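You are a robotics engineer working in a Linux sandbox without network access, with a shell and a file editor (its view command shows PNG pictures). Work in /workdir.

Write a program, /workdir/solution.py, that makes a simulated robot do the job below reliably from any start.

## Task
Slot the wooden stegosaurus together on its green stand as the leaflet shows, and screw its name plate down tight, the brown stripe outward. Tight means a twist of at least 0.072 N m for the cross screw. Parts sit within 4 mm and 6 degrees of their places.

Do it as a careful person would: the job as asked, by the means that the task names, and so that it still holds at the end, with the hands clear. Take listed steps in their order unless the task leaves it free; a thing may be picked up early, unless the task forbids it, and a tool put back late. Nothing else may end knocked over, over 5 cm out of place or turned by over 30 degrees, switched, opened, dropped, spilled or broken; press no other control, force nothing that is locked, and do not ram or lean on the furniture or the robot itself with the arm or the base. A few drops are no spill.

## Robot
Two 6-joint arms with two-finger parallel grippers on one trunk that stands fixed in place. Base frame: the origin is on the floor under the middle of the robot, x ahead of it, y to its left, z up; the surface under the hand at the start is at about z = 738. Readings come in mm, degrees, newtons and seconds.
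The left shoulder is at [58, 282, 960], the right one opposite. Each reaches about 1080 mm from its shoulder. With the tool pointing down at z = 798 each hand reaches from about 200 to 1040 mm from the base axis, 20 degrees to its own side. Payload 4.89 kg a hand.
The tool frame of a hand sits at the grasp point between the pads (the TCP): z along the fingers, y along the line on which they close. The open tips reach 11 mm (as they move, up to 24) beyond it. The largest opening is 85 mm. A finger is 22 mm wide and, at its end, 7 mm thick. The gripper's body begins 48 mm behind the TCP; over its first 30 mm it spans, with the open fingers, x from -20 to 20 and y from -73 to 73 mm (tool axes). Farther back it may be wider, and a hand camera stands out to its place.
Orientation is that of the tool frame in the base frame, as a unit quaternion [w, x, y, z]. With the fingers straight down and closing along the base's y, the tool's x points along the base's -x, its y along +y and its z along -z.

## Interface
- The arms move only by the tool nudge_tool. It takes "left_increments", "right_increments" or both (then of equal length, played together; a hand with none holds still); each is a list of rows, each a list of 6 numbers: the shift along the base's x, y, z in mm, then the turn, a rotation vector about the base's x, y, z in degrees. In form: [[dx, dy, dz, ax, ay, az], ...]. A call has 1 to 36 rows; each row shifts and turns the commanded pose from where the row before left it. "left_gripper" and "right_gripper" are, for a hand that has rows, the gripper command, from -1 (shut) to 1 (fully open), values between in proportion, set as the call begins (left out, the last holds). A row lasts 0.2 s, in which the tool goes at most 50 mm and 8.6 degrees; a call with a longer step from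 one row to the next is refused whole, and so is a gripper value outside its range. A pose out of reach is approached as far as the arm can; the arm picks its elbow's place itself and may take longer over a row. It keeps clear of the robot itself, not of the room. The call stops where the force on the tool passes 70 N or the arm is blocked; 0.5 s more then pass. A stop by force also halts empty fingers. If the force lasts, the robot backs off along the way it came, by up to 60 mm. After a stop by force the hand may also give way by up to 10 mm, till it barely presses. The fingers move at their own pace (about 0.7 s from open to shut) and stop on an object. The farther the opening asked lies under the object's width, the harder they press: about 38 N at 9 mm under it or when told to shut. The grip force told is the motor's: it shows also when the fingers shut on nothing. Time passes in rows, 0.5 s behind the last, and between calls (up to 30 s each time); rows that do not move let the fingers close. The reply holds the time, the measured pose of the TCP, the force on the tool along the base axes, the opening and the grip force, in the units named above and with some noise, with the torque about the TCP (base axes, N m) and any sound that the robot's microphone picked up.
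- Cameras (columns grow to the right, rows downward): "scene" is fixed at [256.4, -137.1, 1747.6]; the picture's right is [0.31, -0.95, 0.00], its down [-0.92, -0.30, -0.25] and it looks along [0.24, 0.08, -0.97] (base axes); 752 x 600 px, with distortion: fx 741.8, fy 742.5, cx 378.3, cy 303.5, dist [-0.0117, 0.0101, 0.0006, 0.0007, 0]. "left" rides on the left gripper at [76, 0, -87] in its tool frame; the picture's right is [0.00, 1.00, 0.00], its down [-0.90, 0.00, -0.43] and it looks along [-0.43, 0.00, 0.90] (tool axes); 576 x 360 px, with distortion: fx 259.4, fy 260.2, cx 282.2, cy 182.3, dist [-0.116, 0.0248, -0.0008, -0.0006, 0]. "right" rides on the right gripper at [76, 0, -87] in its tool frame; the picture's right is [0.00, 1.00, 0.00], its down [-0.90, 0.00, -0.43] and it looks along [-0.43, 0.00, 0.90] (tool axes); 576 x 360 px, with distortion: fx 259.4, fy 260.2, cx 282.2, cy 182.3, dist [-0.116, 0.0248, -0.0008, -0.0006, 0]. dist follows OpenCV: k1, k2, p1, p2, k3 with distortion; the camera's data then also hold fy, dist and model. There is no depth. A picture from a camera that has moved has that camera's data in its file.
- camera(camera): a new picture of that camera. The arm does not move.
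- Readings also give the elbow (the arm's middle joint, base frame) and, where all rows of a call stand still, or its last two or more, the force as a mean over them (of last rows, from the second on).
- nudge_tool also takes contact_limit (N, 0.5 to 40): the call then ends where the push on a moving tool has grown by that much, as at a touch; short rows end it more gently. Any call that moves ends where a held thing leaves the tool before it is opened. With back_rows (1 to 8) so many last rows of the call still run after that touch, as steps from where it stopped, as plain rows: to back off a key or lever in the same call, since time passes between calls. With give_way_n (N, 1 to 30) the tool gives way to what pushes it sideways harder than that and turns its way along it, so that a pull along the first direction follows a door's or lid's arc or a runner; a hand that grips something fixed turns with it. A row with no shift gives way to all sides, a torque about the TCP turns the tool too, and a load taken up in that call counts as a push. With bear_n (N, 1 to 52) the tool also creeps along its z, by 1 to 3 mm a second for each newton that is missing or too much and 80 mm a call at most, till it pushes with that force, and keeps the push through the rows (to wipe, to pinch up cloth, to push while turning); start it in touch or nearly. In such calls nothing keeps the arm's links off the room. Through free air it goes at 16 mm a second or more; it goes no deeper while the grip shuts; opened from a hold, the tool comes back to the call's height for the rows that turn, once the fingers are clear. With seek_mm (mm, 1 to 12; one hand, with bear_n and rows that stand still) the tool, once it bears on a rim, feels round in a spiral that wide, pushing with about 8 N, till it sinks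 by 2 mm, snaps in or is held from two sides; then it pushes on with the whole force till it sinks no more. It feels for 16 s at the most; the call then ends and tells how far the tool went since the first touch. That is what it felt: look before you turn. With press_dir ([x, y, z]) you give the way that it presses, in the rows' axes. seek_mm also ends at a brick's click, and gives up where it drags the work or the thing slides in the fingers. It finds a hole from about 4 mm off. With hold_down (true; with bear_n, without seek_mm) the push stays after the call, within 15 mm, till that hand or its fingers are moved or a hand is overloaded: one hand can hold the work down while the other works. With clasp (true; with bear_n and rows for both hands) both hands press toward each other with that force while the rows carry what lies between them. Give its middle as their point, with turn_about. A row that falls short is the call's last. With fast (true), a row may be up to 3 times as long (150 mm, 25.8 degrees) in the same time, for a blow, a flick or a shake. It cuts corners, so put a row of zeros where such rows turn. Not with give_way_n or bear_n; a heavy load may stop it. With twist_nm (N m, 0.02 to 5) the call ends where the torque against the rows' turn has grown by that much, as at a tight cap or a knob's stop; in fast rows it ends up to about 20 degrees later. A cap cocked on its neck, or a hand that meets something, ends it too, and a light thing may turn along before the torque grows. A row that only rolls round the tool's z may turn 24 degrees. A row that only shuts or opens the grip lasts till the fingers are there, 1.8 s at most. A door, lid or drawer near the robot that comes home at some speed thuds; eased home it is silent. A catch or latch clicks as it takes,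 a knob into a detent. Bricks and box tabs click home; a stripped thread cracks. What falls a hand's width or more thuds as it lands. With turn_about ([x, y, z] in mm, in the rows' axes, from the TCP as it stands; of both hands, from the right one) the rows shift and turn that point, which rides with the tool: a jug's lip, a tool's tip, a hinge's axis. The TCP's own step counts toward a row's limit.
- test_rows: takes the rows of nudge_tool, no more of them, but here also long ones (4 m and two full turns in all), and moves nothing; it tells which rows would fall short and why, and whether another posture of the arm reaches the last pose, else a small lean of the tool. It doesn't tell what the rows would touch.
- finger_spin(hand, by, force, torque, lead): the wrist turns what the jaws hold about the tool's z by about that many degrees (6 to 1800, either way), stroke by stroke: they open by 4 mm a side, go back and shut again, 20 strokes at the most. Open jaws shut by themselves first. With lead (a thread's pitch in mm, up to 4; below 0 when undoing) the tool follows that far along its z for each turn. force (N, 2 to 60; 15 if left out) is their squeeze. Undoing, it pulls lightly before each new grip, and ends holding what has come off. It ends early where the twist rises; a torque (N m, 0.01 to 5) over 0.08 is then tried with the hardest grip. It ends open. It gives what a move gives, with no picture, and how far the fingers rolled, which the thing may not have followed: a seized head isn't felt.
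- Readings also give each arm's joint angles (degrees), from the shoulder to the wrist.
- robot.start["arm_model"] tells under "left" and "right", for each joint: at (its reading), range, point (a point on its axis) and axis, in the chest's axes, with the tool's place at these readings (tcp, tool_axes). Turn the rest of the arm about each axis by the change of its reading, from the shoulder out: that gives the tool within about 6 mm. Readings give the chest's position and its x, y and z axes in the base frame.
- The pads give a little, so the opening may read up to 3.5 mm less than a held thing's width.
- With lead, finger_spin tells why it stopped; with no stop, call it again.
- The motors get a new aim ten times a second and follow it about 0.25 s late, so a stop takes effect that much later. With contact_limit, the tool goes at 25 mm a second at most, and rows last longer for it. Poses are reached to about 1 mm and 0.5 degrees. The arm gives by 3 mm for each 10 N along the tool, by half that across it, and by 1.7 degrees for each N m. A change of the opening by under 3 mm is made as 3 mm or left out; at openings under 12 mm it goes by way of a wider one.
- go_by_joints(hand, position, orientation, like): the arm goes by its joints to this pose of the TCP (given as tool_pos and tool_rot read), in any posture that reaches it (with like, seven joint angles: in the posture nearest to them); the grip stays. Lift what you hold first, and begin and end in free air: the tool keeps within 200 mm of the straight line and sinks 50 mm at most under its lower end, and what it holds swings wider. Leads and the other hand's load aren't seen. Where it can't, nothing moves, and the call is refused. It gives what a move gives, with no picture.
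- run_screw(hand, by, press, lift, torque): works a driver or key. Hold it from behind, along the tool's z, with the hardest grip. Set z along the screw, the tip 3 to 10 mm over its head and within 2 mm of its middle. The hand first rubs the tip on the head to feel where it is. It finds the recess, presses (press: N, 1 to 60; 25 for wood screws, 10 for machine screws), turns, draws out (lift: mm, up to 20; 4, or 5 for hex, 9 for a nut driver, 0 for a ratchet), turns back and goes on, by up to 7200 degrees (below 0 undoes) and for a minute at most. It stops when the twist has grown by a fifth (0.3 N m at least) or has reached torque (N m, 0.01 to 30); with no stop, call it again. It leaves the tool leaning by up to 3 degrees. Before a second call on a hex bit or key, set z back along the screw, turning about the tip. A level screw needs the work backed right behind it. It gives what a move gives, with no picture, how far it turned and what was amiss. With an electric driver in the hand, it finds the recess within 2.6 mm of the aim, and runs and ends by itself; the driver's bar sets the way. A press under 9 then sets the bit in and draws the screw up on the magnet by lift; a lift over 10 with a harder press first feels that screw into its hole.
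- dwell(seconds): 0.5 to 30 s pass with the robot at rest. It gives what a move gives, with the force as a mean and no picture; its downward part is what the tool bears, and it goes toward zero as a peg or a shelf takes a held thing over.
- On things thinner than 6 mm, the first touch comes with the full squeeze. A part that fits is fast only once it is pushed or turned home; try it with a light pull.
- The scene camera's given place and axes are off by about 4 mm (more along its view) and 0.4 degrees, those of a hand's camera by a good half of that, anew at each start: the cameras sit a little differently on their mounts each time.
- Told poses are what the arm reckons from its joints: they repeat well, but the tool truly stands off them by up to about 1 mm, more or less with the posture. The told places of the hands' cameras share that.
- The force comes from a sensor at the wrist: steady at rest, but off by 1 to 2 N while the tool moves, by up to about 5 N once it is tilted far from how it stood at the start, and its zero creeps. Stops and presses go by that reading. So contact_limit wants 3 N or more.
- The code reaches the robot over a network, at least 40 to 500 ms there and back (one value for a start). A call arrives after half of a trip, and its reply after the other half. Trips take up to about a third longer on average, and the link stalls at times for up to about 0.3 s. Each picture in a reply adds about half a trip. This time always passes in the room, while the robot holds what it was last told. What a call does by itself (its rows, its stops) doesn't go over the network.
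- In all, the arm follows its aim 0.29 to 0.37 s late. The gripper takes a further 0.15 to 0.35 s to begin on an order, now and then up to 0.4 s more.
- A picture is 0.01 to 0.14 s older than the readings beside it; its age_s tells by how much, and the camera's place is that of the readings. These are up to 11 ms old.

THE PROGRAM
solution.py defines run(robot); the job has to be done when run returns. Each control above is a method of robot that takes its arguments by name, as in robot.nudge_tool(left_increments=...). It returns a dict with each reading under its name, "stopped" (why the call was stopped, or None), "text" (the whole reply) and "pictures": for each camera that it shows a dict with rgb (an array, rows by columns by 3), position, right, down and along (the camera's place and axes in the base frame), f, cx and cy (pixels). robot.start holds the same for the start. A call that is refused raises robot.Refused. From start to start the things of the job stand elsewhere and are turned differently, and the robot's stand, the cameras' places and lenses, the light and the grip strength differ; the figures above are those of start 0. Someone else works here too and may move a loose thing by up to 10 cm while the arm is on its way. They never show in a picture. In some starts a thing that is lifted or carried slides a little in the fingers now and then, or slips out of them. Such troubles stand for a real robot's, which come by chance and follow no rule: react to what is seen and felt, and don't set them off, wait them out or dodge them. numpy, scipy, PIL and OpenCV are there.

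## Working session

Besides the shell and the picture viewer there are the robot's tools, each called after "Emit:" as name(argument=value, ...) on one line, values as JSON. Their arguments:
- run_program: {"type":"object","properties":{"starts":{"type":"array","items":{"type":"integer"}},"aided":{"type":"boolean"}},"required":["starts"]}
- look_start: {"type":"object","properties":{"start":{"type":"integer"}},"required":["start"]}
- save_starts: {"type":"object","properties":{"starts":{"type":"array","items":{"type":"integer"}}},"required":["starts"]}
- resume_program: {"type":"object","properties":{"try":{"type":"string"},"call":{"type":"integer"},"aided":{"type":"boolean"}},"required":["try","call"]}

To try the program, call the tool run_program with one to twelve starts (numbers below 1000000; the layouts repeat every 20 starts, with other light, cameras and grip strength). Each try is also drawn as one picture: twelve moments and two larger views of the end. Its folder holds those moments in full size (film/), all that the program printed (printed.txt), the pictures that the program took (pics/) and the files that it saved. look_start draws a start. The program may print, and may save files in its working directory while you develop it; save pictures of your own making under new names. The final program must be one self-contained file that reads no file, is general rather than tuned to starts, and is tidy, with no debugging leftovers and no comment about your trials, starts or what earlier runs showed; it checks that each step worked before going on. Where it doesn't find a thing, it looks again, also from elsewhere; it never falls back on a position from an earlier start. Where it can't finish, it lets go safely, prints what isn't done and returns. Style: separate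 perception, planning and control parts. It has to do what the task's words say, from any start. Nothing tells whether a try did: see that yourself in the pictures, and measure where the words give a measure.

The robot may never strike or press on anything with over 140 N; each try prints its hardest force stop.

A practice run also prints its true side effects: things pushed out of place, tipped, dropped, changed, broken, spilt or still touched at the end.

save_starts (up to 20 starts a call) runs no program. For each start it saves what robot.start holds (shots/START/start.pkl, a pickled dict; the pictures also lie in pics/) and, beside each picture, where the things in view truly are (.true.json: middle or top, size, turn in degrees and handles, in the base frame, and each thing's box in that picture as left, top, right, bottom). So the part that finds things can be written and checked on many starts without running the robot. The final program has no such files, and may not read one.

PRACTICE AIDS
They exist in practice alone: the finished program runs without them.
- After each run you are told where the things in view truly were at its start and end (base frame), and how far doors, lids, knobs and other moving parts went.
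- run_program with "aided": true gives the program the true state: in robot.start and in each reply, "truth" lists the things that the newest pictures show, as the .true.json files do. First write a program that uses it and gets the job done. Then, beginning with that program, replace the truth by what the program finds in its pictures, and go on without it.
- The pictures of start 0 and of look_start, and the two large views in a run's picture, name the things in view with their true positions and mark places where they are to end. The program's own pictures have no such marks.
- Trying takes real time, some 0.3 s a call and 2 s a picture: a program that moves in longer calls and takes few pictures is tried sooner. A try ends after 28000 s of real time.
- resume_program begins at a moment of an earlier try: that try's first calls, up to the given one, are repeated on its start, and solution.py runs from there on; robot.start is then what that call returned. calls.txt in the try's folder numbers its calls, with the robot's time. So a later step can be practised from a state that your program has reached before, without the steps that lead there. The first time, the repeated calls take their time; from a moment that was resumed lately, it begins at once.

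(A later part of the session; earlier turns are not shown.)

```bash
cd /workdir/w; cat src/65_fitting.py src/70_run.py
```

```text
class Fitting:
    """Brings what an arm holds to one of its seat's goals, while the other hand's camera looks on from the side."""

    TAPS = [0.8 * np.sqrt(i) * heading(137.5 * i) for i in range(9)]
    TAP_FORCE = 5.0

    def __init__(self, rig, arm, seat, goal):
        self.rig, self.world, self.arm, self.seat, self.part = rig, rig.world, arm, seat, arm.load
        self.base, self.helper = self.world.bodies[seat.base], self.world.other(arm)
        self.place = inverse(self.base.pose) @ goal
        self.mates = [self.world.bodies[name] for name in seat.mates]
        self.attempt, self.watched, self.held_down = 0, False, False

    def goal(self, height=0.0):
        return self.base.pose @ self.place @ shift(z=height)

    def tool(self, height, offset=np.eye(4)):
        return self.goal(height) @ offset @ inverse(self.arm.hold)

    def miss(self, point=(0, 0, 0)):
        """How far a point of the part is from where it belongs, in the part's axes."""
        return apply(inverse(self.goal()) @ self.part.pose, point) - point

    def allowed(self, force):
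        """As much of a push as the work bears."""
        return min(force, 5.0) if self.part.name in COUNTERWEIGHTS and not self.held_down else force

    def state(self, what): note("  ", what, inverse(self.goal()) @ self.part.pose, self.arm.force) #DEV
    def do(self):
        self.approach()
        for self.attempt in range(3):
            self.arm.feel(self.tool(self.seat.depth + 6), 2.0)
            self.sight()
            self.hold_down()
            if self.enter() and self.press():
                self.release()
                return
            self.arm.move(raised(self.arm.pose, max(0.0, self.seat.depth + 4 - self.miss()[2])), step=2.0)
        raise Trouble(f"the {self.part.name} didn't go in")

    def approach(self):
        _TAG[0] = "put " + self.part.name #DEV
        self.rig.travel(self.arm, self.tool(self.seat.rise))
        self.arm.bound = self.tool(0)
        self.sight(self.watch())

    def watch(self):
        """Posts the other hand where it sees the part and its joint; gives its picture, if any, in a list."""
        cloud = self.part.shape.cloud
        joint = cloud[np.abs(cloud[:, 2] - self.seat.joint) < 14]
        points = apply(self.goal(self.seat.depth + 6), np.vstack([p[::max(1, len(p) // 25)] for p in (cloud, joint)]))
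        closing, distance = bearing(self.arm.pose[:3, 1]), max(160.0, 0.85 * norm(np.ptp(points, axis=0)))
        stations = [(closing + side + swing, elevation, distance * scale)
                    for swings, scale in (((0, 20, -20), 1), ((0, 20, -20), 1.35), ((40, -40, 60, -60), 1.2))
                    for elevation in (28, 42) for swing in swings for side in (0, 180)]
        self.helper.set_fingers(FULL_OPENING)
        watching = self.rig.look(self.helper, points, stations, subject=self.part)
        self.watched = bool(watching)
        return watching

    def pictures(self, watching=None):
        return [self.rig.picture(self.arm)], watching or ([self.rig.picture(self.helper)] if self.watched else [])

    def sight(self, watching=None):
        own, watching = self.pictures(watching)
        sight_in(self.arm, own, watching, self.base.root, self.mates, self.world)
        if evidence(self.base.root, own + watching, self.world.besides()) < LIKELY:
            raise Missing(self.base.root)

    def hold_down(self):
        for name in COUNTERWEIGHTS.get(self.part.name, ()):
            if not self.held_down and self.rig.bear_on(self.helper, self.world.bodies[name], 9.0):
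                self.held_down, self.watched = True, False

    def enter(self):
        """Taps on the seat, at the aim and then round it, and tells whether the part has sunk in."""
        enough, stops = self.seat.depth - 5.0, []
        for aside in self.TAPS:
            stops.append(self.tap(aside, enough, self.TAP_FORCE))
            if stops[-1] < enough or stops[-1] < max(stops) - 2:
                break
        return stops[-1] < enough or self.tap(self.TAPS[int(np.argmin(stops))], enough, 2 * self.TAP_FORCE) < enough

    def tap(self, aside, enough, force):
        self.arm.feel(self.tool(min(self.miss()[2] + 1.2, self.seat.depth + 3), shift(*aside)), 2.0)
        self.arm.feel(self.tool(enough - 1 - 0.3 * self.allowed(force), shift(*aside)), 0.6, self.allowed(force))
        self.state("tap") #DEV
        return self.miss()[2]

    def press(self):
        """Pushes the part home, rocking it if it binds, and tells whether it went."""
        for rock, force in ((0, 12.0), (1.2, 15.0), (-1.2, 18.0)):
            pose, force = self.part.pose @ about((0, 0, self.seat.joint), turn(rock, rock)), self.allowed(force)
            self.arm.feel(raised(pose, -self.miss()[2] - 2 - 0.3 * force) @ inverse(self.arm.hold), 0.8, force)
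            self.state("pressed") #DEV
            if self.miss()[2] < 2:
                break
        return self.miss()[2] < self.seat.depth - 4

    def release(self):
        self.arm.let_go()
        self.part.base = self.base
        for arm in (self.arm, self.helper)[:1 + self.held_down]:
            arm.move(raised(arm.pose, Carry.LIFT), step=10.0)
        self.check()

    def check(self):
        own, watching = self.pictures()
        fit_root(self.base.root, own, watching, self.world)
        for part in self.mates + [self.part]:
            fit_play(part, own + watching, self.world)
        note("seated", *[x for b in [self.part] + self.mates for x in (b.name, evidence(b, own + watching, self.world.besides()), inverse(SEATS[b.name].nearest(self.world, b)) @ b.pose)]); note_truth(self.part.name, *[b.name for b in self.mates]) #DEV
        if evidence(self.part, own + watching, self.world.besides()) < LIKELY:
            raise Missing(self.part)


class RibFitting(Fitting):
    """The hand's own camera is surest along the backbone, so most taps go across it."""

    TAPS = [(0, 0), (0, 1.6), (0, -1.6), (0, 3.2), (0, -3.2), (1.5, 0), (-1.5, 0)]
    TAP_FORCE = 9.0


class LegFitting(Fitting):
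    """The feet have no lead-in: leaning, they find the slot with one edge, which is then pushed to its wall and righted."""

    TAPS = [0.42 * np.sqrt(i) * heading(137.5 * i) for i in range(12)]

    def leaning(self, side, angle, across=0.0, along=0.0, height=0.0):
        lean = about((side * BOARD / 2, 0, 0), turn(y=side * angle))
        return self.tool(self.seat.depth + height, shift(side * across, along) @ lean)

    def choose_lean(self):
        for angle, alone in itertools.product((25, 18, 12), (False, True)):
            room = Room(self.world, self.arm, alone=alone)
            for side in (1, -1):
                if all(room.clearance(self.leaning(side, angle, height=z), loaded=False) > Room.MARGIN for z in (-3, 8)):
                    if alone:
                        self.rig.park(self.helper)
                        self.watched = False
                    return side, angle
        return None

    def enter(self):
        choice = self.choose_lean()
        if not choice:
            return super().enter()
        side, angle = choice
        self.arm.move(self.leaning(side, angle, -1.7, 0, 7))
        for along in (0, 0.7, -0.7, 0, 1.4, -1.4):
            self.arm.feel(self.leaning(side, angle, -1.7, along, 2), 2.0)
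            self.arm.feel(self.leaning(side, angle, -1.7, along, -4), 0.6, 3.0)
            _, along, height = self.miss((side * BOARD / 2, 0, 0)) - self.seat.depth * UP
            note("   tap", angle, along, height) #DEV
            if height < -0.036 * angle:
                break
        way = [(1, -0.7), (1, 0.3)] + [(1 - share, 1.3 + 1.2 * share) for share in np.linspace(0, 1, 11)]
        self.arm.follow([self.leaning(side, share * angle, across, along, height - 0.3) for share, across in way])
        self.arm.feel(raised(self.arm.aim, -7), 0.8, 9.0)
        self.state("rolled") #DEV
        return self.miss()[2] < self.seat.depth - 3


class BackboneFitting(Fitting):
    """The legs rock in their slots: the first notch takes its legs along till the second one is over the others."""

    def enter(self):
        notches = [inverse(self.goal()) @ legs.pose @ shift(z=legs.shape.box.high[2] - 8) for legs in self.mates]
        (front_x, front_y), (rear_x, rear_y) = (pose[:2, 3] for pose in notches)
        in_line = shift(y=(front_y + rear_y) / 2) @ turn(z=np.degrees((rear_y - front_y) / (2 * SLOT_X)))

        def tool(height, along, drop):
            pitch = about((0, 0, self.seat.joint), turn(y=-np.degrees(drop / SLOT_X)))
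            return self.tool(self.seat.depth + height, in_line @ shift(along) @ pitch)

        self.arm.feel(tool(5, front_x + SLOT_X, 2.2), 2.0)
        way = [tool(-1, front_x + SLOT_X, 2.2), tool(-1, rear_x - SLOT_X, 2.2), tool(-4, rear_x - SLOT_X, 0), tool(-9, 0, 0)]
        self.arm.follow(way, 0.7, contact_limit=11.0)
        self.state("bridge") #DEV
        return self.miss((SLOT_X, 0, self.seat.joint))[2] < self.seat.depth - 4


class PlateFitting(Fitting):
    """The plate is only laid down."""

    def watch(self):
        return []

    def enter(self):
        self.arm.feel(self.tool(2), 2.0)
        self.arm.feel(self.tool(-3), 0.6, 3.0)
        self.state("laid") #DEV
        return self.miss()[2] < 3

    def press(self):
        return True


class ScrewFitting(Fitting):
    """The screw drops as far as its thread, which the fingers then start."""

    TAPS = [0.85 * np.sqrt(i) * heading(137.5 * i) for i in range(14)]

    def watch(self):
        return []

    def sight(self, watching=None):
        """The shiny screw shows poorly, so the first taps go by how it was gripped."""
        super().sight()
        if not self.attempt:
            self.arm.hold = self.arm.gripped

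    def enter(self):
        on_plate = apply(inverse(self.place), self.place[:3, 3] * (0.8, 1, 1))
        self.arm.feel(self.tool(self.seat.depth + 6, shift(*on_plate)), 2.0)
        self.arm.feel(self.tool(0, shift(*on_plate)), 0.6, 3.0)
        self.state("gauge") #DEV
        self.arm.hold = self.arm.hold @ shift(z=self.seat.depth - self.miss()[2])
        self.arm.gripped = self.arm.hold
        return self.sink_below(self.seat.depth, np.zeros(3)) and self.sink_below(self.seat.depth - PLATE_HEIGHT, self.miss())

    def sink_below(self, level, middle):
        """Taps round a middle till the tip has passed a level: that of the plate's top, or that of the stand's."""
        for aside in self.TAPS:
            if self.miss()[2] > level - 1.5:
                offset = shift(*(middle + aside)[:2])
                self.arm.follow([raised(self.arm.aim, 1.2), self.tool(level + 1.5, offset)], 3.0)
                self.arm.feel(self.tool(-3, offset), 0.5, 3.0)
                self.state("tap") #DEV
        return self.miss()[2] <= level - 1.5

    def press(self):
        head = apply(self.part.pose, (SCREW_LENGTH - 3.5) * UP)
        upright = frame(head + finger_reach(SCREW_HEAD) * UP, -UP, self.arm.pose[:3, 1])
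        self.arm.let_go()
        if self.arm.chain.solve(upright) is not None and not self.arm.feel(upright, 2.0):
            self.arm.call("finger_spin", hand=self.arm.side, by=900, force=15, lead=THREAD_PITCH, torque=0.03)
        return True


class Tightening(Fitting):
    """Works the screwdriver that an arm holds till a screw is tight."""

    TORQUE, RECESS_DEPTH = 0.13, 4.0

    @staticmethod
    def seat_on(screw):
        return Seat("stand", raised(SEATS[screw.name].pose, SCREW_LENGTH - THREAD_DEPTH), 0, 25, (), turns=ANY_WAY)

    def do(self):
        self.approach()
        self.arm.feel(self.tool(THREAD_DEPTH + 3), 2.0)
        self.sight()
        self.rig.park(self.helper)
        self.watched = False
        for _ in range(8):
            self.arm.feel(self.tool(THREAD_DEPTH + 3), 2.0)
            reply = self.arm.call("run_screw", hand=self.arm.side, by=2400, press=10, lift=4, torque=self.TORQUE)
            self.state("driven") #DEV
            tight = "twist" in (reply["stopped"] or "") and self.miss()[2] < 2 - self.RECESS_DEPTH
            self.arm.move(raised(self.arm.pose, THREAD_DEPTH + 8 - self.miss()[2]), step=4.0)
            self.sight()
            note_truth("cross", "plate") #DEV
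            if tight:
                self.arm.bound = None
                return
        raise Trouble("a screw didn't get tight")


FITTINGS = {"name plate": PlateFitting, "screw 1": ScrewFitting, "screw 2": ScrewFitting, "screwdriver": Fitting,
            "short legs": LegFitting, "tall legs": LegFitting, "backbone": BackboneFitting, "head": Fitting}


# ======================================================================================
# The job
# ======================================================================================

class Job:
    """Works through the leaflet's steps, and through each one again until it has worked."""

    SCREWS = ("screw 1", "screw 2")
    WOODWORK = ("short legs", "tall legs", "backbone", "red rib", "orange rib", "yellow rib", "blue rib", "tail spikes", "head")
    ATTEMPTS = 7
    ATTEMPTS = 4 #DEV

    def __init__(self, robot):
        self.rig = Rig(robot)
        self.world, self.lookout = self.rig.world, Lookout(self.rig)
        self.handler = Handler(self.rig, self.lookout)
        self.steps = [("find", "kit"), ("fit", "name plate"), *itertools.product(("fit", "tighten"), self.SCREWS),
                      ("put back", "screwdriver"), *itertools.product(("fit", "check"), self.WOODWORK)]
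        self.actions = {"find": lambda _: self.lookout.survey(), "fit": self.fit, "put back": self.fit,
                        "tighten": self.tighten, "check": self.check}
        self.inspected = False

    def do(self):
        while self.steps and self.persist(*self.steps[0]):
            self.steps.pop(0)
        for action in (self.handler.unload, *[functools.partial(self.rig.park, arm) for arm in self.rig.arms * 2]):
            with contextlib.suppress(Trouble):
                action()
        self.steps = self.steps[:1] #DEV
        print("Not done: " + ", ".join(map(" ".join, self.steps)) if self.steps else "All done.")

    def persist(self, verb, name):
        for _ in range(self.ATTEMPTS):
            try:
                note("STEP", verb, name) #DEV
                self.actions[verb](name)
                return True
            except Trouble as trouble:
                note("TROUBLE", trouble) #DEV
                reason = trouble
                self.rig.back_off()
        print(f"Couldn't {verb} the {name}: {reason}.")
        return False

    def fit(self, name):
        seat = SEATS[name]
        self.lookout.locate(self.lookout.locate(seat.base).root.name)
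        for mate in seat.mates:
            self.fit(mate)
        part = self.lookout.locate(name)
        if part.base is not self.world.bodies[seat.base] or not self.is_in_line(part):
            self.inspected = False
            if any(arm.load not in (None, part) for arm in self.rig.arms):
                self.handler.unload()
            stage = self.handler.fetch(part, seat.goals(self.world), seat.rise)
            FITTINGS.get(name, RibFitting)(self.rig, stage.hand, seat, stage.pose).do()
        if name in self.WOODWORK and seat.height(self.world, part) > 2:
            self.handler.press_home(part)
            self.lookout.inspect([*map(self.world.bodies.get, seat.mates), part])
        if not self.is_in_line(part) or (name in self.WOODWORK and seat.height(self.world, part) > 3):
            raise Trouble(f"the {name} doesn't sit right")

    def is_in_line(self, part):
        seat = SEATS[part.name]
        if part.name != "name plate" or any(body.name in self.SCREWS for body in self.world.group(part.root)):
            return seat.has_entered(self.world, part)
        holes = np.array([(-HOLE_X, 0, 0), (HOLE_X, 0, 0)])
        return norm(apply(part.pose, holes) - apply(seat.nearest(self.world, part), holes)).max() < 1.2

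    def tighten(self, name):
        self.lookout.locate("stand")
        seat = Tightening.seat_on(self.world.bodies[name])
        stage = self.handler.fetch(self.lookout.locate("screwdriver"), seat.goals(self.world), seat.rise)
        Tightening(self.rig, stage.hand, seat, stage.pose).do()

    def check(self, name):
        if not self.inspected:
            self.lookout.inspect([self.world.bodies[part] for part in self.WOODWORK if self.world.bodies[part].root.name == "stand"])
            self.inspected = True
        self.fit(name)


def run(robot):
    Job(robot).do()
```

```bash
cd /workdir/w; cat src/50_control.py src/60_job.py
```

```text
# ======================================================================================
# Control: moving the arms
# ======================================================================================

class Trouble(Exception):
    """A step didn't work out."""


class Missing(Trouble):
    """A thing isn't where it was taken to be."""

    def __init__(self, body):
        super().__init__(f"the {body.name} isn't where it was")
        body.lost = True


class Arm(Hand):
    """A hand that can be moved. Its aim is the commanded pose, which the measured one scatters about."""

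    def __init__(self, side, robot):
        super().__init__(side, robot.start)
        self.robot, self.aim = robot, self.pose

    def call(self, control, **arguments):
        try:
            reply = getattr(self.robot, control)(**arguments)
        except self.robot.Refused as refusal:
            raise Trouble(f"{control} was refused: {refusal}") from refusal
        self.read(reply)
        self.aim, load = self.pose, self.load
        if load and (self.width < 1.5 or "left the tool" in (reply["stopped"] or "")):
            self.load = self.hold = self.bound = None
            raise Missing(load)
        return reply

    def play(self, rows, opening=None, **options):
        """Plays rows of increments, and tells why they were stopped, or None."""
        if opening is not None:
            options[f"{self.side}_gripper"] = float(np.clip(2 * opening / FULL_OPENING - 1, -1, 1))
        rows = np.array(rows, float).tolist()
        for first in range(0, len(rows), 36):
            stopped = self.call("nudge_tool", **{f"{self.side}_increments": rows[first:first + 36]}, **options)["stopped"]
            if stopped:
                return stopped
        return None

    def follow(self, corners, step=42.0, **options):
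        """Goes through these poses on straight lines, and tells why it was stopped, or None."""
        poses = [self.aim]
        for corner in corners:
            if len(poses) == 1 or max(gap(poses[-1], corner)) > 0.01:
                poses += self.chain.way(poses[-1], corner, step, 8.0)
        rows = [np.r_[b[:3, 3] - a[:3, 3], rotation_between(a, b)] for a, b in zip(poses, poses[1:])]
        stopped = self.play(rows + [np.zeros(6)] * (len(rows) > 1), **options)
        reached = min(poses, key=lambda pose: sum(gap(pose, self.pose))) if stopped else poses[-1]
        if is_near(reached, self.pose, 1.5, 0.8):
            self.aim = blend(reached, self.pose, 0.25)
        elif not stopped and norm(self.force) > 4:
            self.aim = reached
        return stopped

    def move(self, *corners, **options):
        """Goes through free air."""
        stopped = self.follow(corners, **options)
        if stopped or not is_near(self.pose, corners[-1], 8, 4):
            raise Trouble(f"the {self.side} arm didn't get there ({stopped or 'it fell short'})")

    def set_fingers(self, opening):
        if abs(opening - self.width) > 1.5:
            aim = self.aim
            if not self.play([np.zeros(6)], opening):
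                self.aim = aim

    def feel(self, goal, step=5.0, limit=4.0):
        """Goes gently toward the goal, and tells whether a touch ended that."""
        return bool(self.follow([goal], step, contact_limit=limit))

    def settle(self, goal, way=-UP):
        """Gets in line with the goal and comes to it along this way; tells whether a touch ended that."""
        left = (goal[:3, 3] - self.pose[:3, 3]) @ way
        return self.feel(shift(*(-0.7 * left * way)) @ goal) or self.feel(goal, 3.0)

    def grasp(self, part, grip):
        """Shuts the fingers, which square the part between them, and tells whether they hold it."""
        self.set_fingers(0)
        note("grasp", part.name, self.width, grip.width, self.force) #DEV
        if not grip.holds_at(self.width):
            return False
        miss = inverse(part.pose @ grip.tool) @ self.pose
        self.hold = inverse(grip.tool @ shift(miss[0, 3], 0, miss[2, 3]) @ turn(y=rotation_between(np.eye(4), miss)[1]))
        self.load, self.gripped, part.pose, part.base = part, self.hold, self.pose @ self.hold, None
        return True

    def let_go(self):
        self.load = self.hold = self.bound = None
        self.set_fingers(self.width + 13)


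class Rig:
    """Both arms in their world."""

    def __init__(self, robot):
        self.robot = robot
        self.arms = [Arm("left", robot), Arm("right", robot)]
        self.world = World(self.arms)

    def picture(self, arm):
        data = self.robot.camera(camera=arm.side)["pictures"][arm.side]
        return Picture(data, arm.correction, arm.screens(self.world.other(arm)))

    def free_arms(self):
        return [arm for arm in self.arms if not arm.load]

    def make_room(self, arm, place):
        """Parks the other arm if it is near a place where this one has to work."""
        other = self.world.other(arm)
        if other.outward * (other.pose[1, 3] - place[1]) < 330:
            self.park(other)

    def park(self, arm):
        """Takes the arm out of the other one's way."""
        goal = self.world.parking(arm)
        if gap(arm.pose, goal)[0] > 20:
            route = Room(self.world, arm).route(goal)
            if not route:
                raise Trouble(f"the {arm.side} arm has no way out")
            arm.move(*route)

    def travel(self, arm, goal, **options):
        """Takes the arm to a pose by a free way; the other arm makes room if it has to."""
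        route = Room(self.world, arm).route(goal)
        if not route:
            self.park(self.world.other(arm))
            route = Room(self.world, arm).route(goal)
        if not route:
            raise Trouble(f"the {arm.side} arm has no free way")
        arm.move(*route, **options)

    def look(self, arm, points, stations, **options):
        """A list with a picture of the points from one of the stations; empty where none can be had."""
        goal = Room(self.world, arm).viewpoint(np.atleast_2d(points), stations, **options)
        if goal is None:
            return []
        with contextlib.suppress(Trouble):
            self.travel(arm, goal)
        return [self.picture(arm)] if is_near(arm.pose, goal, 60, 15) else []

    def bear_on(self, arm, part, force):
        """Sets the shut fingers on top of a part, where they go on pushing; tells whether they got there."""
        arm.set_fingers(0)
        pose = pressing_pose(Room(self.world, arm), part)
        if pose is None:
            return False
        self.travel(arm, pose)
        if arm.feel(raised(pose, -32), 1.2, 4.0):
            arm.play([np.zeros(6)] * 6, bear_n=force, press_dir=[0, 0, -1], hold_down=True)
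        note("bear", part.name, arm.side, pose, arm.pose[:3, 3] - pose[:3, 3], arm.force) #DEV
        return True

    def back_off(self):
        """After a mishap, takes the hands up from what they are at."""
        for arm in self.arms:
            arm.bound = None
            with contextlib.suppress(Trouble):
                if not arm.load and 1.5 < arm.width < FULL_OPENING - 13:
                    arm.let_go()
                room = Room(self.world, arm)
                if room.clearance(arm.pose) < Room.MARGIN:
                    ways = [raised(arm.pose, 30), arm.pose @ shift(z=-30), raised(arm.pose, 15)]
                    arm.feel(next((pose for pose in ways if room.clearance(pose) > -3), ways[0]), 4.0, 15.0)


# ======================================================================================
# Control: handling the parts
# ======================================================================================

class Handler:
    """Takes things, passes them from hand to hand and sets them down."""

    def __init__(self, rig, lookout):
        self.rig, self.world, self.lookout = rig, rig.world, lookout
        self.towed = set()

    def fetch(self, part, goals, rise):
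        """Gets the part into a hand that can take it to one of the goals, and gives that last stage."""
        plan = Carry(self.world, part, goals, rise).plan()
        if not plan:
            self.bring_nearer(part, goals, rise)
            plan = Carry(self.world, part, goals, rise).plan()
        if not plan:
            raise Trouble(f"no hand can take the {part.name} there")
        note("plan", part.name, *[x for s in plan for x in (s.hand.side, s.grip.tool, s.grip.cost)]) #DEV
        self.take(plan[0].hand, part, plan[0].grip)
        if len(plan) > 1:
            self.hand_over(*plan)
        return plan[-1]

    def bring_nearer(self, part, goals, rise):
        if any(arm.load is part for arm in self.rig.arms):
            self.unload()
            raise Missing(part)
        stage = stopover(self.world, part, goals, rise)
        if stage:
            note("stopover", stage.hand.side, stage.grip.tool, stage.pose) #DEV
            self.take(stage.hand, part, stage.grip)
            self.set_down(stage.hand, stage.pose)
            self.lookout.locate(part.name)
        elif part.root.name == "backbone rest" and part.root not in self.towed:
            self.tow(part.root)

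    def tow(self, holder):
        stage = towing(self.world, holder)
        if stage:
            self.seize(stage.hand, holder, stage.grip, 10)
            self.towed.add(holder)
            stage.hand.load = None
            start = stage.hand.pose
            stage.hand.feel(shift(*stage.pose[:3, 3] - holder.pose[:3, 3]) @ start, 3.0, 8.0)
            self.world.move(holder, stage.hand.pose @ inverse(start) @ holder.pose)
            stage.hand.let_go()
            stage.hand.move(raised(stage.hand.pose @ shift(z=-15), 15))

    def seize(self, arm, part, grip, hover=Carry.LIFT):
        _TAG[0] = "take " + part.name #DEV
        self.rig.make_room(arm, part.middle)
        arm.set_fingers(grip.opening)
        self.rig.travel(arm, raised(part.pose @ grip.tool, hover))
        before = part.pose #DEV
        score = refit(part, [self.rig.picture(arm)], self.world)
        note("hover", part.name, score, part.pose, inverse(before) @ part.pose); note_truth(part.name) #DEV
        if score < LIKELY or not self.close_in(arm, part, grip, -UP):
            raise Missing(part)

    @staticmethod
    def close_in(arm, part, grip, way):
        """Brings the open fingers round the part along this way, shuts them and tells whether they hold it."""
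        def past(distance):
            return shift(*distance * way) @ part.pose @ grip.tool

        if arm.settle(past(-2.5 * grip.low), way):
            return False
        if grip.low:
            advance = finger_reach(grip.width) - finger_reach(grip.opening)
            if arm.feel(past(advance + 4), 1.0, 3.0):
                note("low", (arm.pose - past(advance + 0.8))[:3, 3] @ way) #DEV
                part.pose = shift(*way * ((arm.pose - past(advance + 0.8))[:3, 3] @ way)) @ part.pose
            arm.follow([past(0)])
        return arm.grasp(part, grip)

    def take(self, arm, part, grip):
        if arm.load is not part:
            self.seize(arm, part, grip)
            arm.move(raised(arm.pose, 16), step=4.0)
            arm.move(raised(arm.pose, Carry.LIFT - 16), step=10.0)

    def hand_over(self, first, second):
        giver, taker, part = first.hand, second.hand, first.hand.load
        _TAG[0] = "pass " + part.name #DEV
        self.rig.travel(giver, first.pose @ inverse(giver.hold))
        taker.set_fingers(second.grip.opening)
        self.rig.travel(taker, part.pose @ second.grip.tool @ shift(z=-Carry.STAND_OFF))
        sight_offer(giver, self.rig.picture(giver), self.rig.picture(taker), self.world)
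        if not self.close_in(taker, part, second.grip, taker.pose[:3, 2]):
            taker.set_fingers(second.grip.opening)
            taker.move(taker.pose @ shift(z=-Carry.STAND_OFF), step=10.0)
            raise Trouble(f"the {part.name} didn't pass to the {taker.side} hand")
        giver.let_go()
        giver.move(giver.pose @ shift(z=-Carry.STAND_OFF), step=10.0)
        self.rig.park(giver)

    def set_down(self, arm, pose):
        """Lowers the load till it touches the table at about this pose."""
        tool = pose @ inverse(arm.hold)
        self.rig.travel(arm, raised(tool, Carry.LIFT))
        if not arm.feel(raised(tool, 4)):
            arm.feel(raised(tool, -15), 1.0, 3.0)
        arm.load.lost = True
        arm.let_go()
        arm.move(raised(arm.pose, Carry.LIFT), step=10.0)

    def unload(self):
        """Lays what the hands hold on the bare table."""
        for arm in self.rig.arms:
            for spot in free_spots(self.world, arm.load, 25) if arm.load else ():
                part, room = arm.load, Room(self.world, arm, alone=True)
                poses = [pointing_down(spot, yaw) @ arm.hold for yaw in range(-150, 151, 30)]
                poses = [raised(pose, spot[2] - apply(pose, part.shape.cloud)[:, 2].min()) for pose in poses]
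                free = [pose for pose in poses if room.clearance(raised(pose, 10) @ inverse(arm.hold)) > 7]
                if free:
                    self.set_down(arm, free[0])
                    break

    def press_home(self, part):
        """Pushes on a part that stands too high in its seat."""
        _TAG[0] = "press " + part.name #DEV
        for arm in sorted(self.rig.free_arms(), key=lambda arm: -arm.outward * part.pose[1, 3]):
            self.rig.make_room(arm, part.middle)
            if self.rig.bear_on(arm, part, 7.0 if part.name in COUNTERWEIGHTS else 16.0):
                arm.move(raised(arm.pose, Carry.LIFT), step=10.0)
                return
```

```bash
cd /workdir/w; sed -n 95,372p src/20_shapes.py
```

```text
        points = np.stack(np.meshgrid(*ticks), -1).reshape(-1, 3)
        points = points[((points == self.low) | (points == self.high)).any(1)]
        return apply(self.pose, points if self.mask is None else points[self.covers(points)])


class Shape:
    """A rigid thing: blocks that fill it, and samples along its edges to match with pictures."""

    def __init__(self, colour=None, spacing=2.5):
        self.colour, self.spacing = colour, spacing
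        self.blocks, self._samples = [], []

    def edge(self, pose, start, end, left, right, sharp=True, tinted=True):
        """An edge between two faces with these normals; one that isn't sharp shows only in outline."""
        start, end = np.asarray(start, float), np.asarray(end, float)
        count = max(1, round(float(norm(end - start)) / self.spacing))
        axes = np.array([unit(end - start), left, right]) @ pose[:3, :3].T
        for i in range(count):
            point = apply(pose, start + (end - start) * (i + 0.5) / count)
            self._samples.append(np.r_[point, axes.ravel(), sharp, tinted])

    def prism(self, outline, bottom, top, pose=np.eye(4), holes=()):
        loops = [counterclockwise(outline)] + [counterclockwise(hole)[::-1] for hole in holes]
        self.blocks.append(Block(pose, [*loops[0].min(0), bottom], [*loops[0].max(0), top], loops))
        for loop in loops:
            ahead = np.roll(loop, -1, 0)
            normals = unit(np.c_[(ahead - loop)[:, ::-1] * (1, -1), np.zeros(len(loop))])
            for a, b, normal, before in zip(loop, ahead, normals, np.roll(normals, 1, 0)):
                self.edge(pose, [*a, top], [*b, top], UP, normal)
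                self.edge(pose, [*a, bottom], [*b, bottom], -UP, normal)
                if np.cross(before, normal)[2] > 0:
                    self.edge(pose, [*a, bottom], [*a, top], before, normal, before @ normal < 0.7)
        return self

    def turned(self, section, profile, tinted=lambda z: True):
        """A smooth body round the z axis: its section, scaled by each (z, scale) of the profile."""
        rings = np.array([np.c_[section * scale, np.full(len(section), z)] for z, scale in profile])
        ahead = np.roll(rings, -1, 1)
        sides = unit(np.cross(ahead[:-1] - rings[:-1], rings[1:] - rings[:-1]))
        faces = np.concatenate([np.broadcast_to(-UP, sides[:1].shape), sides, np.broadcast_to(UP, sides[:1].shape)])
        for i, j in np.ndindex(rings.shape[:2]):
            z = profile[i][0]
            sharp = faces[i, j] @ faces[i + 1, j] < 0.5 or tinted(z - 0.1) != tinted(z + 0.1)
            self.edge(np.eye(4), rings[i, j], ahead[i, j], faces[i, j], faces[i + 1, j], sharp, tinted(z))
            if i < len(sides):
                self.edge(np.eye(4), rings[i, j], rings[i + 1, j], sides[i, j - 1], sides[i, j], False, tinted(z + 0.1))
        for (bottom, a), (top, b) in zip(profile, profile[1:]):
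            if top > bottom + 0.5:
                inner = section * min(a, b)
                self.blocks.append(Block(np.eye(4), [*inner.min(0), bottom], [*inner.max(0), top], [inner]))
        return self

    def mark(self, outline, z, pose=np.eye(4)):
        """An outline that is drawn on a face, or the rim of a blind hole in it."""
        for a, b in zip(outline, np.roll(outline, -1, 0)):
            self.edge(pose, [*a, z], [*b, z], UP, UP)
        return self

    def done(self):
        samples = np.array(self._samples)
        self.points, self.tangents, self.left, self.right = np.split(samples[:, :12], 4, axis=1)
        self.sharp, self.tinted = samples[:, 12] > 0, samples[:, 13] > 0
        self.box = Block(np.eye(4), self.points.min(0), self.points.max(0))
        self.middle = (self.box.low + self.box.high) / 2
        self.radius = float(norm(self.points - self.middle).max())
        self.faces = np.vstack([block.skin(max(2.0, self.radius / 12)) for block in self.blocks])
        cloud = np.vstack([self.points, self.faces])
        self.cloud = cloud[np.unique(np.round(cloud / 4), axis=0, return_index=True)[1]]
        return self


class Body:
    """A shape at a pose, and the body that it sits in, if any. Of a lost one, that is where it was last."""

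    def __init__(self, name, shape, pose):
        self.name, self.shape, self.pose, self.base, self.lost = name, shape, pose, None, False

    @property
    def root(self):
        return self.base.root if self.base else self

    @property
    def middle(self):
        return apply(self.pose, self.shape.middle)

    @property
    def cloud(self):
        return apply(self.pose, self.shape.cloud)


def notch(mouth, depth):
    """One side of a notch, from its mouth to its end."""
    half = NOTCH_WIDTH / 2
    return [(half + 1.2, mouth), (half, mouth + np.sign(depth) * 2.5), (half, mouth + depth)]


def flat_part(colour, half_outline):
    return Shape(colour).prism(mirrored(half_outline), -BOARD / 2, BOARD / 2, ACROSS).done()


def leg_shape(height):
    return flat_part("ply", [(0, height - 28), (8, height - 32), (13, 30), (13, 0), (27, 0), (27, 16), (24, 30),
                             (27, height - 24), (22, height - 7), (12, height), *notch(height, -NOTCH_DEPTH)])


def rib_shape(colour, half, arch, height):
    waist = arch + 23
    return flat_part(colour, [(3, height), (15, waist + 0.4 * (height - waist)), (9, waist), (0.58 * half, arch + 17),
                              (half - 3, arch + 3), (half, 0.55 * arch), (half, 0), (half - 9, 0),
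                              (half - 12, 0.7 * arch), (7, arch), *notch(arch, NOTCH_DEPTH)])


BACK_LINE = {-121: 22.5, -110: 26, -90: 42, -64: 59, -32: 72.7, 0: 79, 32: 79.6, 64: 72.5, 96: 59.3, 130: 44.6, 162: 31}
BELLY_LINE = {-135: 0, -110: 2.5, -90: 8, -64: 15.6, -32: 27.5, 0: 33.5, 32: 34.5, 64: 32.4, 96: 25, 130: 16.6, 162: 22}
NECK_X, NECK_TOP, SOCKET_X, SOCKET_DEPTH = -128.0, 41.0, 11.5, 10.0


def backbone_shape():
    def notched(line, places, depth):
        outline = []
        for x, z in line.items():
            if x not in places:
                outline.append((x, z))
                continue
            for side in (-1, 1):
                rim = np.interp(x + side * 3.5, list(line), list(line.values()))
                wall = notch(rim, z + depth - rim)[::-side]
                outline += [(x + side * offset, height) for offset, height in wall]
        return outline

    neck = [(NECK_X - 7, NECK_TOP - 1), (NECK_X - 6, NECK_TOP), (NECK_X + 6, NECK_TOP), (NECK_X + 7, NECK_TOP - 1)]
    back = notched(BACK_LINE, (-32, 0, 32, 96, 130), -NOTCH_DEPTH)
    belly = notched(BELLY_LINE, (-64, 64), NOTCH_DEPTH)
    return Shape("ply", 3.0).prism(neck + back + belly[::-1], -BOARD / 2, BOARD / 2, ALONG).done()


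def head_shape():
    side = [(23, 2), (21, 0), (-21, 0), (-23, 3), (-23, 10), (-21, 12.5), (-4, 20), (8, 23), (20, 22), (23, 19)]
    shape = Shape("teal", 2.0).prism(side, -11, 11, ALONG)
    return shape.mark(circle(9, 6, 14), 11, ALONG).mark(circle(9, -6, 14), 11, turn(z=180) @ ALONG).done()


STAND_LENGTH, STAND_WIDTH, STAND_HEIGHT = 200.0, 122.0, 16.0
SLOT_X, SLOT_Y, SLOT_DEPTH = 64.0, 19.0, 12.0
HOLE_X, HOLE_Y, PLATE_HEIGHT, STRIPE_Y = 38.0, -43.0, 4.0, 7.5


def stand_shape():
    shape = Shape("green", 4.0).prism(rectangle(STAND_LENGTH, STAND_WIDTH, radius=13), -STAND_HEIGHT, 0)
    for side in (-1, 1):
        shape.mark(rectangle(5.5, 55, side * SLOT_X, SLOT_Y), 0).mark(circle(5.5, side * HOLE_X, HOLE_Y), 0)
    return shape.done()


def plate_shape():
    shape = Shape("cream").prism(rectangle(96, 22), 0, PLATE_HEIGHT, holes=[circle(6, x) for x in (-HOLE_X, HOLE_X)])
    return shape.mark(rectangle(92, 4, 0, -STRIPE_Y), PLATE_HEIGHT).done()


SCREW_LENGTH, SHANK_LENGTH, SCREW_HEAD, THREAD_DEPTH, THREAD_PITCH = 16.0, 12.0, 9.0, 5.0, 0.8
DRIVER_LENGTH = 96.0


def screw_shape():
    profile = [(0, 3.6), (0.7, 4.8), (SHANK_LENGTH, 4.8), (SHANK_LENGTH, SCREW_HEAD), (SCREW_LENGTH - 0.3, 8.7)]
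    return Shape(None, 1.0).turned(circle(1), profile).done()


def with_blade(shape):
    return shape.turned(circle(1, sides=12), [(0, 1), (4, 5), (43, 5)], lambda z: False).done()


def driver_shape():
    section = circle(2, sides=24)
    section = section / (np.abs(section) ** 2.55).sum(1, keepdims=True) ** (1 / 2.55) * (0.487, 0.513)
    handle = [(43.2, 22.6), (46.2, 27.1), (56, 25.2), (62, 29.7), (70, 32.1), (80, 33.2), (87.5, 33.4), (92.3, 29), (95, 17),
              (DRIVER_LENGTH, 8)]
    return with_blade(Shape("cap", 2.0).turned(section, handle, lambda z: z < 56 or z > 87.5))


RACK_PITCH, RACK_FLOOR, REST_FLOOR, PLATE_X, PLATE_SHELF = 46.0, 4.0, 12.0, -96.6, 20.0
DRIVER_X, DRIVER_FLOOR, DRIVER_RIM = 111.0, 3.0, 35.2
SPARE_HOLES = (8.3, 48.3)
RACKS = {"long rack": ("yellow rib", "red rib", "blue rib", "tall legs"), "short rack": ("orange rib", "tail spikes", "short legs")}
RACKED = {part: rack for rack, parts in RACKS.items() for part in parts}
HOLDERS = {**RACKED, "backbone": "backbone rest", "name plate": "fittings stand", "screwdriver": "fittings stand"}


def rack_shape(slots):
    return Shape("beech", 5.0).prism(rectangle(RACK_PITCH * slots - 16, 74, radius=5), 0, 14).done()


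def rest_shape():
    shape = Shape("beech", 5.0).prism(rectangle(170, 50), 0, 6)
    return shape.prism(rectangle(12, 22, -SLOT_X), 6, 44).prism(rectangle(12, 22, SLOT_X), 6, 61).done()


def fittings_shape():
    shape = Shape("beech", 4.0).prism(rectangle(89, 46, -91.5), 0, 4).prism(rectangle(130, 46, 18.3, radius=4), 0, 12)
    for x, y in itertools.product((-121.6, -71.6), (-15.7, 15.7)):
        shape.prism(rectangle(8, 8, x, y), 4, 21)
    for x in SPARE_HOLES:
        shape.mark(circle(5, x), 12)
    return shape.prism(rectangle(50, 50, DRIVER_X, radius=4), 0, DRIVER_RIM).mark(circle(7, DRIVER_X), DRIVER_RIM).done()


def leaflet_shape():
    return Shape("white", 12.0).prism(rectangle(420, 327, 0, 163.5), -2, 0, turn(x=54)).done()


SHAPES = {
    "stand": stand_shape(),
    "name plate": plate_shape(),
    "screw": screw_shape(),
    "screwdriver": driver_shape(),
    "short legs": leg_shape(84.0),
    "tall legs": leg_shape(100.8),
    "backbone": backbone_shape(),
    "red rib": rib_shape("red", 26, 30, 78),
    "orange rib": rib_shape("orange", 29, 40, 98),
    "yellow rib": rib_shape("yellow", 29, 35, 89),
    "blue rib": rib_shape("blue", 22, 18, 64),
    "tail spikes": flat_part("purple", [(0, 24), (6, 24.5), (22.5, 48), (27, 46), (15, 17), (14, 0), *notch(0, NOTCH_DEPTH)]),
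    "head": head_shape(),
    **{name: rack_shape(len(parts)) for name, parts in RACKS.items()},
    "backbone rest": rest_shape(),
    "fittings stand": fittings_shape(),
    "leaflet": leaflet_shape(),
}


def shape_of(name):
    return SHAPES[name.rstrip(" 0123456789")]


FULL_OPENING, FINGER_WIDTH = 85.0, 22.0


def finger_reach(opening):
    """How far the finger tips stand beyond the TCP: they swing forward as they close."""
    return float(np.sqrt(57.5 ** 2 - (opening / 2 - 5.6) ** 2) - 33.0)


def bar(start, end, width, depth):
    """A block from one point to another, that wide along x and that deep across."""
    start, end = np.asarray(start, float), np.asarray(end, float)
    pose = frame(start, end - start, np.cross(end - start, [1, 1e-3, 0]))
    return Block(pose, [-width / 2, -depth / 2, -depth / 2], [width / 2, depth / 2, norm(end - start) + depth / 2])


@functools.cache
def hand_blocks(opening):
    """The gripper in its tool frame: the two pads first, the camera last."""
    tip, inner = finger_reach(opening), opening / 2
    knuckle, heel = (0, inner + 7.6, tip - 44.5), (0, inner + 25.6, tip - 51)
    crank = (0, np.interp(opening, [0, 22, 50, 85], [54, 60, 64, 64]), np.interp(opening, [0, 85], [-62, -87]))
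    finger = [Block(np.eye(4), [-11, inner, tip - 37.5], [11, inner + 7, tip]),
              Block(np.eye(4), [-8, inner + 7, tip - 42], [8, inner + 13, tip - 6]),
              bar(knuckle, heel, 28, 13), bar(knuckle, (0, 13.2, -77.5), 39, 13), bar(heel, crank, 28, 14)]
    blocks = [block.moved(side) for block in finger for side in (np.eye(4), turn(z=180))]
    return blocks + [Block(np.eye(4), [-19, -38, -102], [19, 38, -48]),
                     Block(np.eye(4), [-10, -crank[1], -92], [10, crank[1], crank[2]]),
                     Block(np.eye(4), [-39, -39, -300], [39, 39, -100]),
                     Block(np.eye(4), [-59, -20, -122], [-25, 20, -78]),
                     Block(np.eye(4), [39, -15, -126], [99, 15, -82])]


def finger_tips(opening):
    shape, tip = Shape(None, 2.0), finger_reach(opening)
    for side in (1, -1):
        shape.prism(rectangle(FINGER_WIDTH, 5.1, 0, side * (opening / 2 + 3.75)), tip - 37.5, tip - 1)
    return shape.done()


@functools.cache
def hand_skin(opening):
    """Points all over the gripper but for its pads."""
    return np.vstack([block.skin(14) for block in hand_blocks(opening)[2:]])
```

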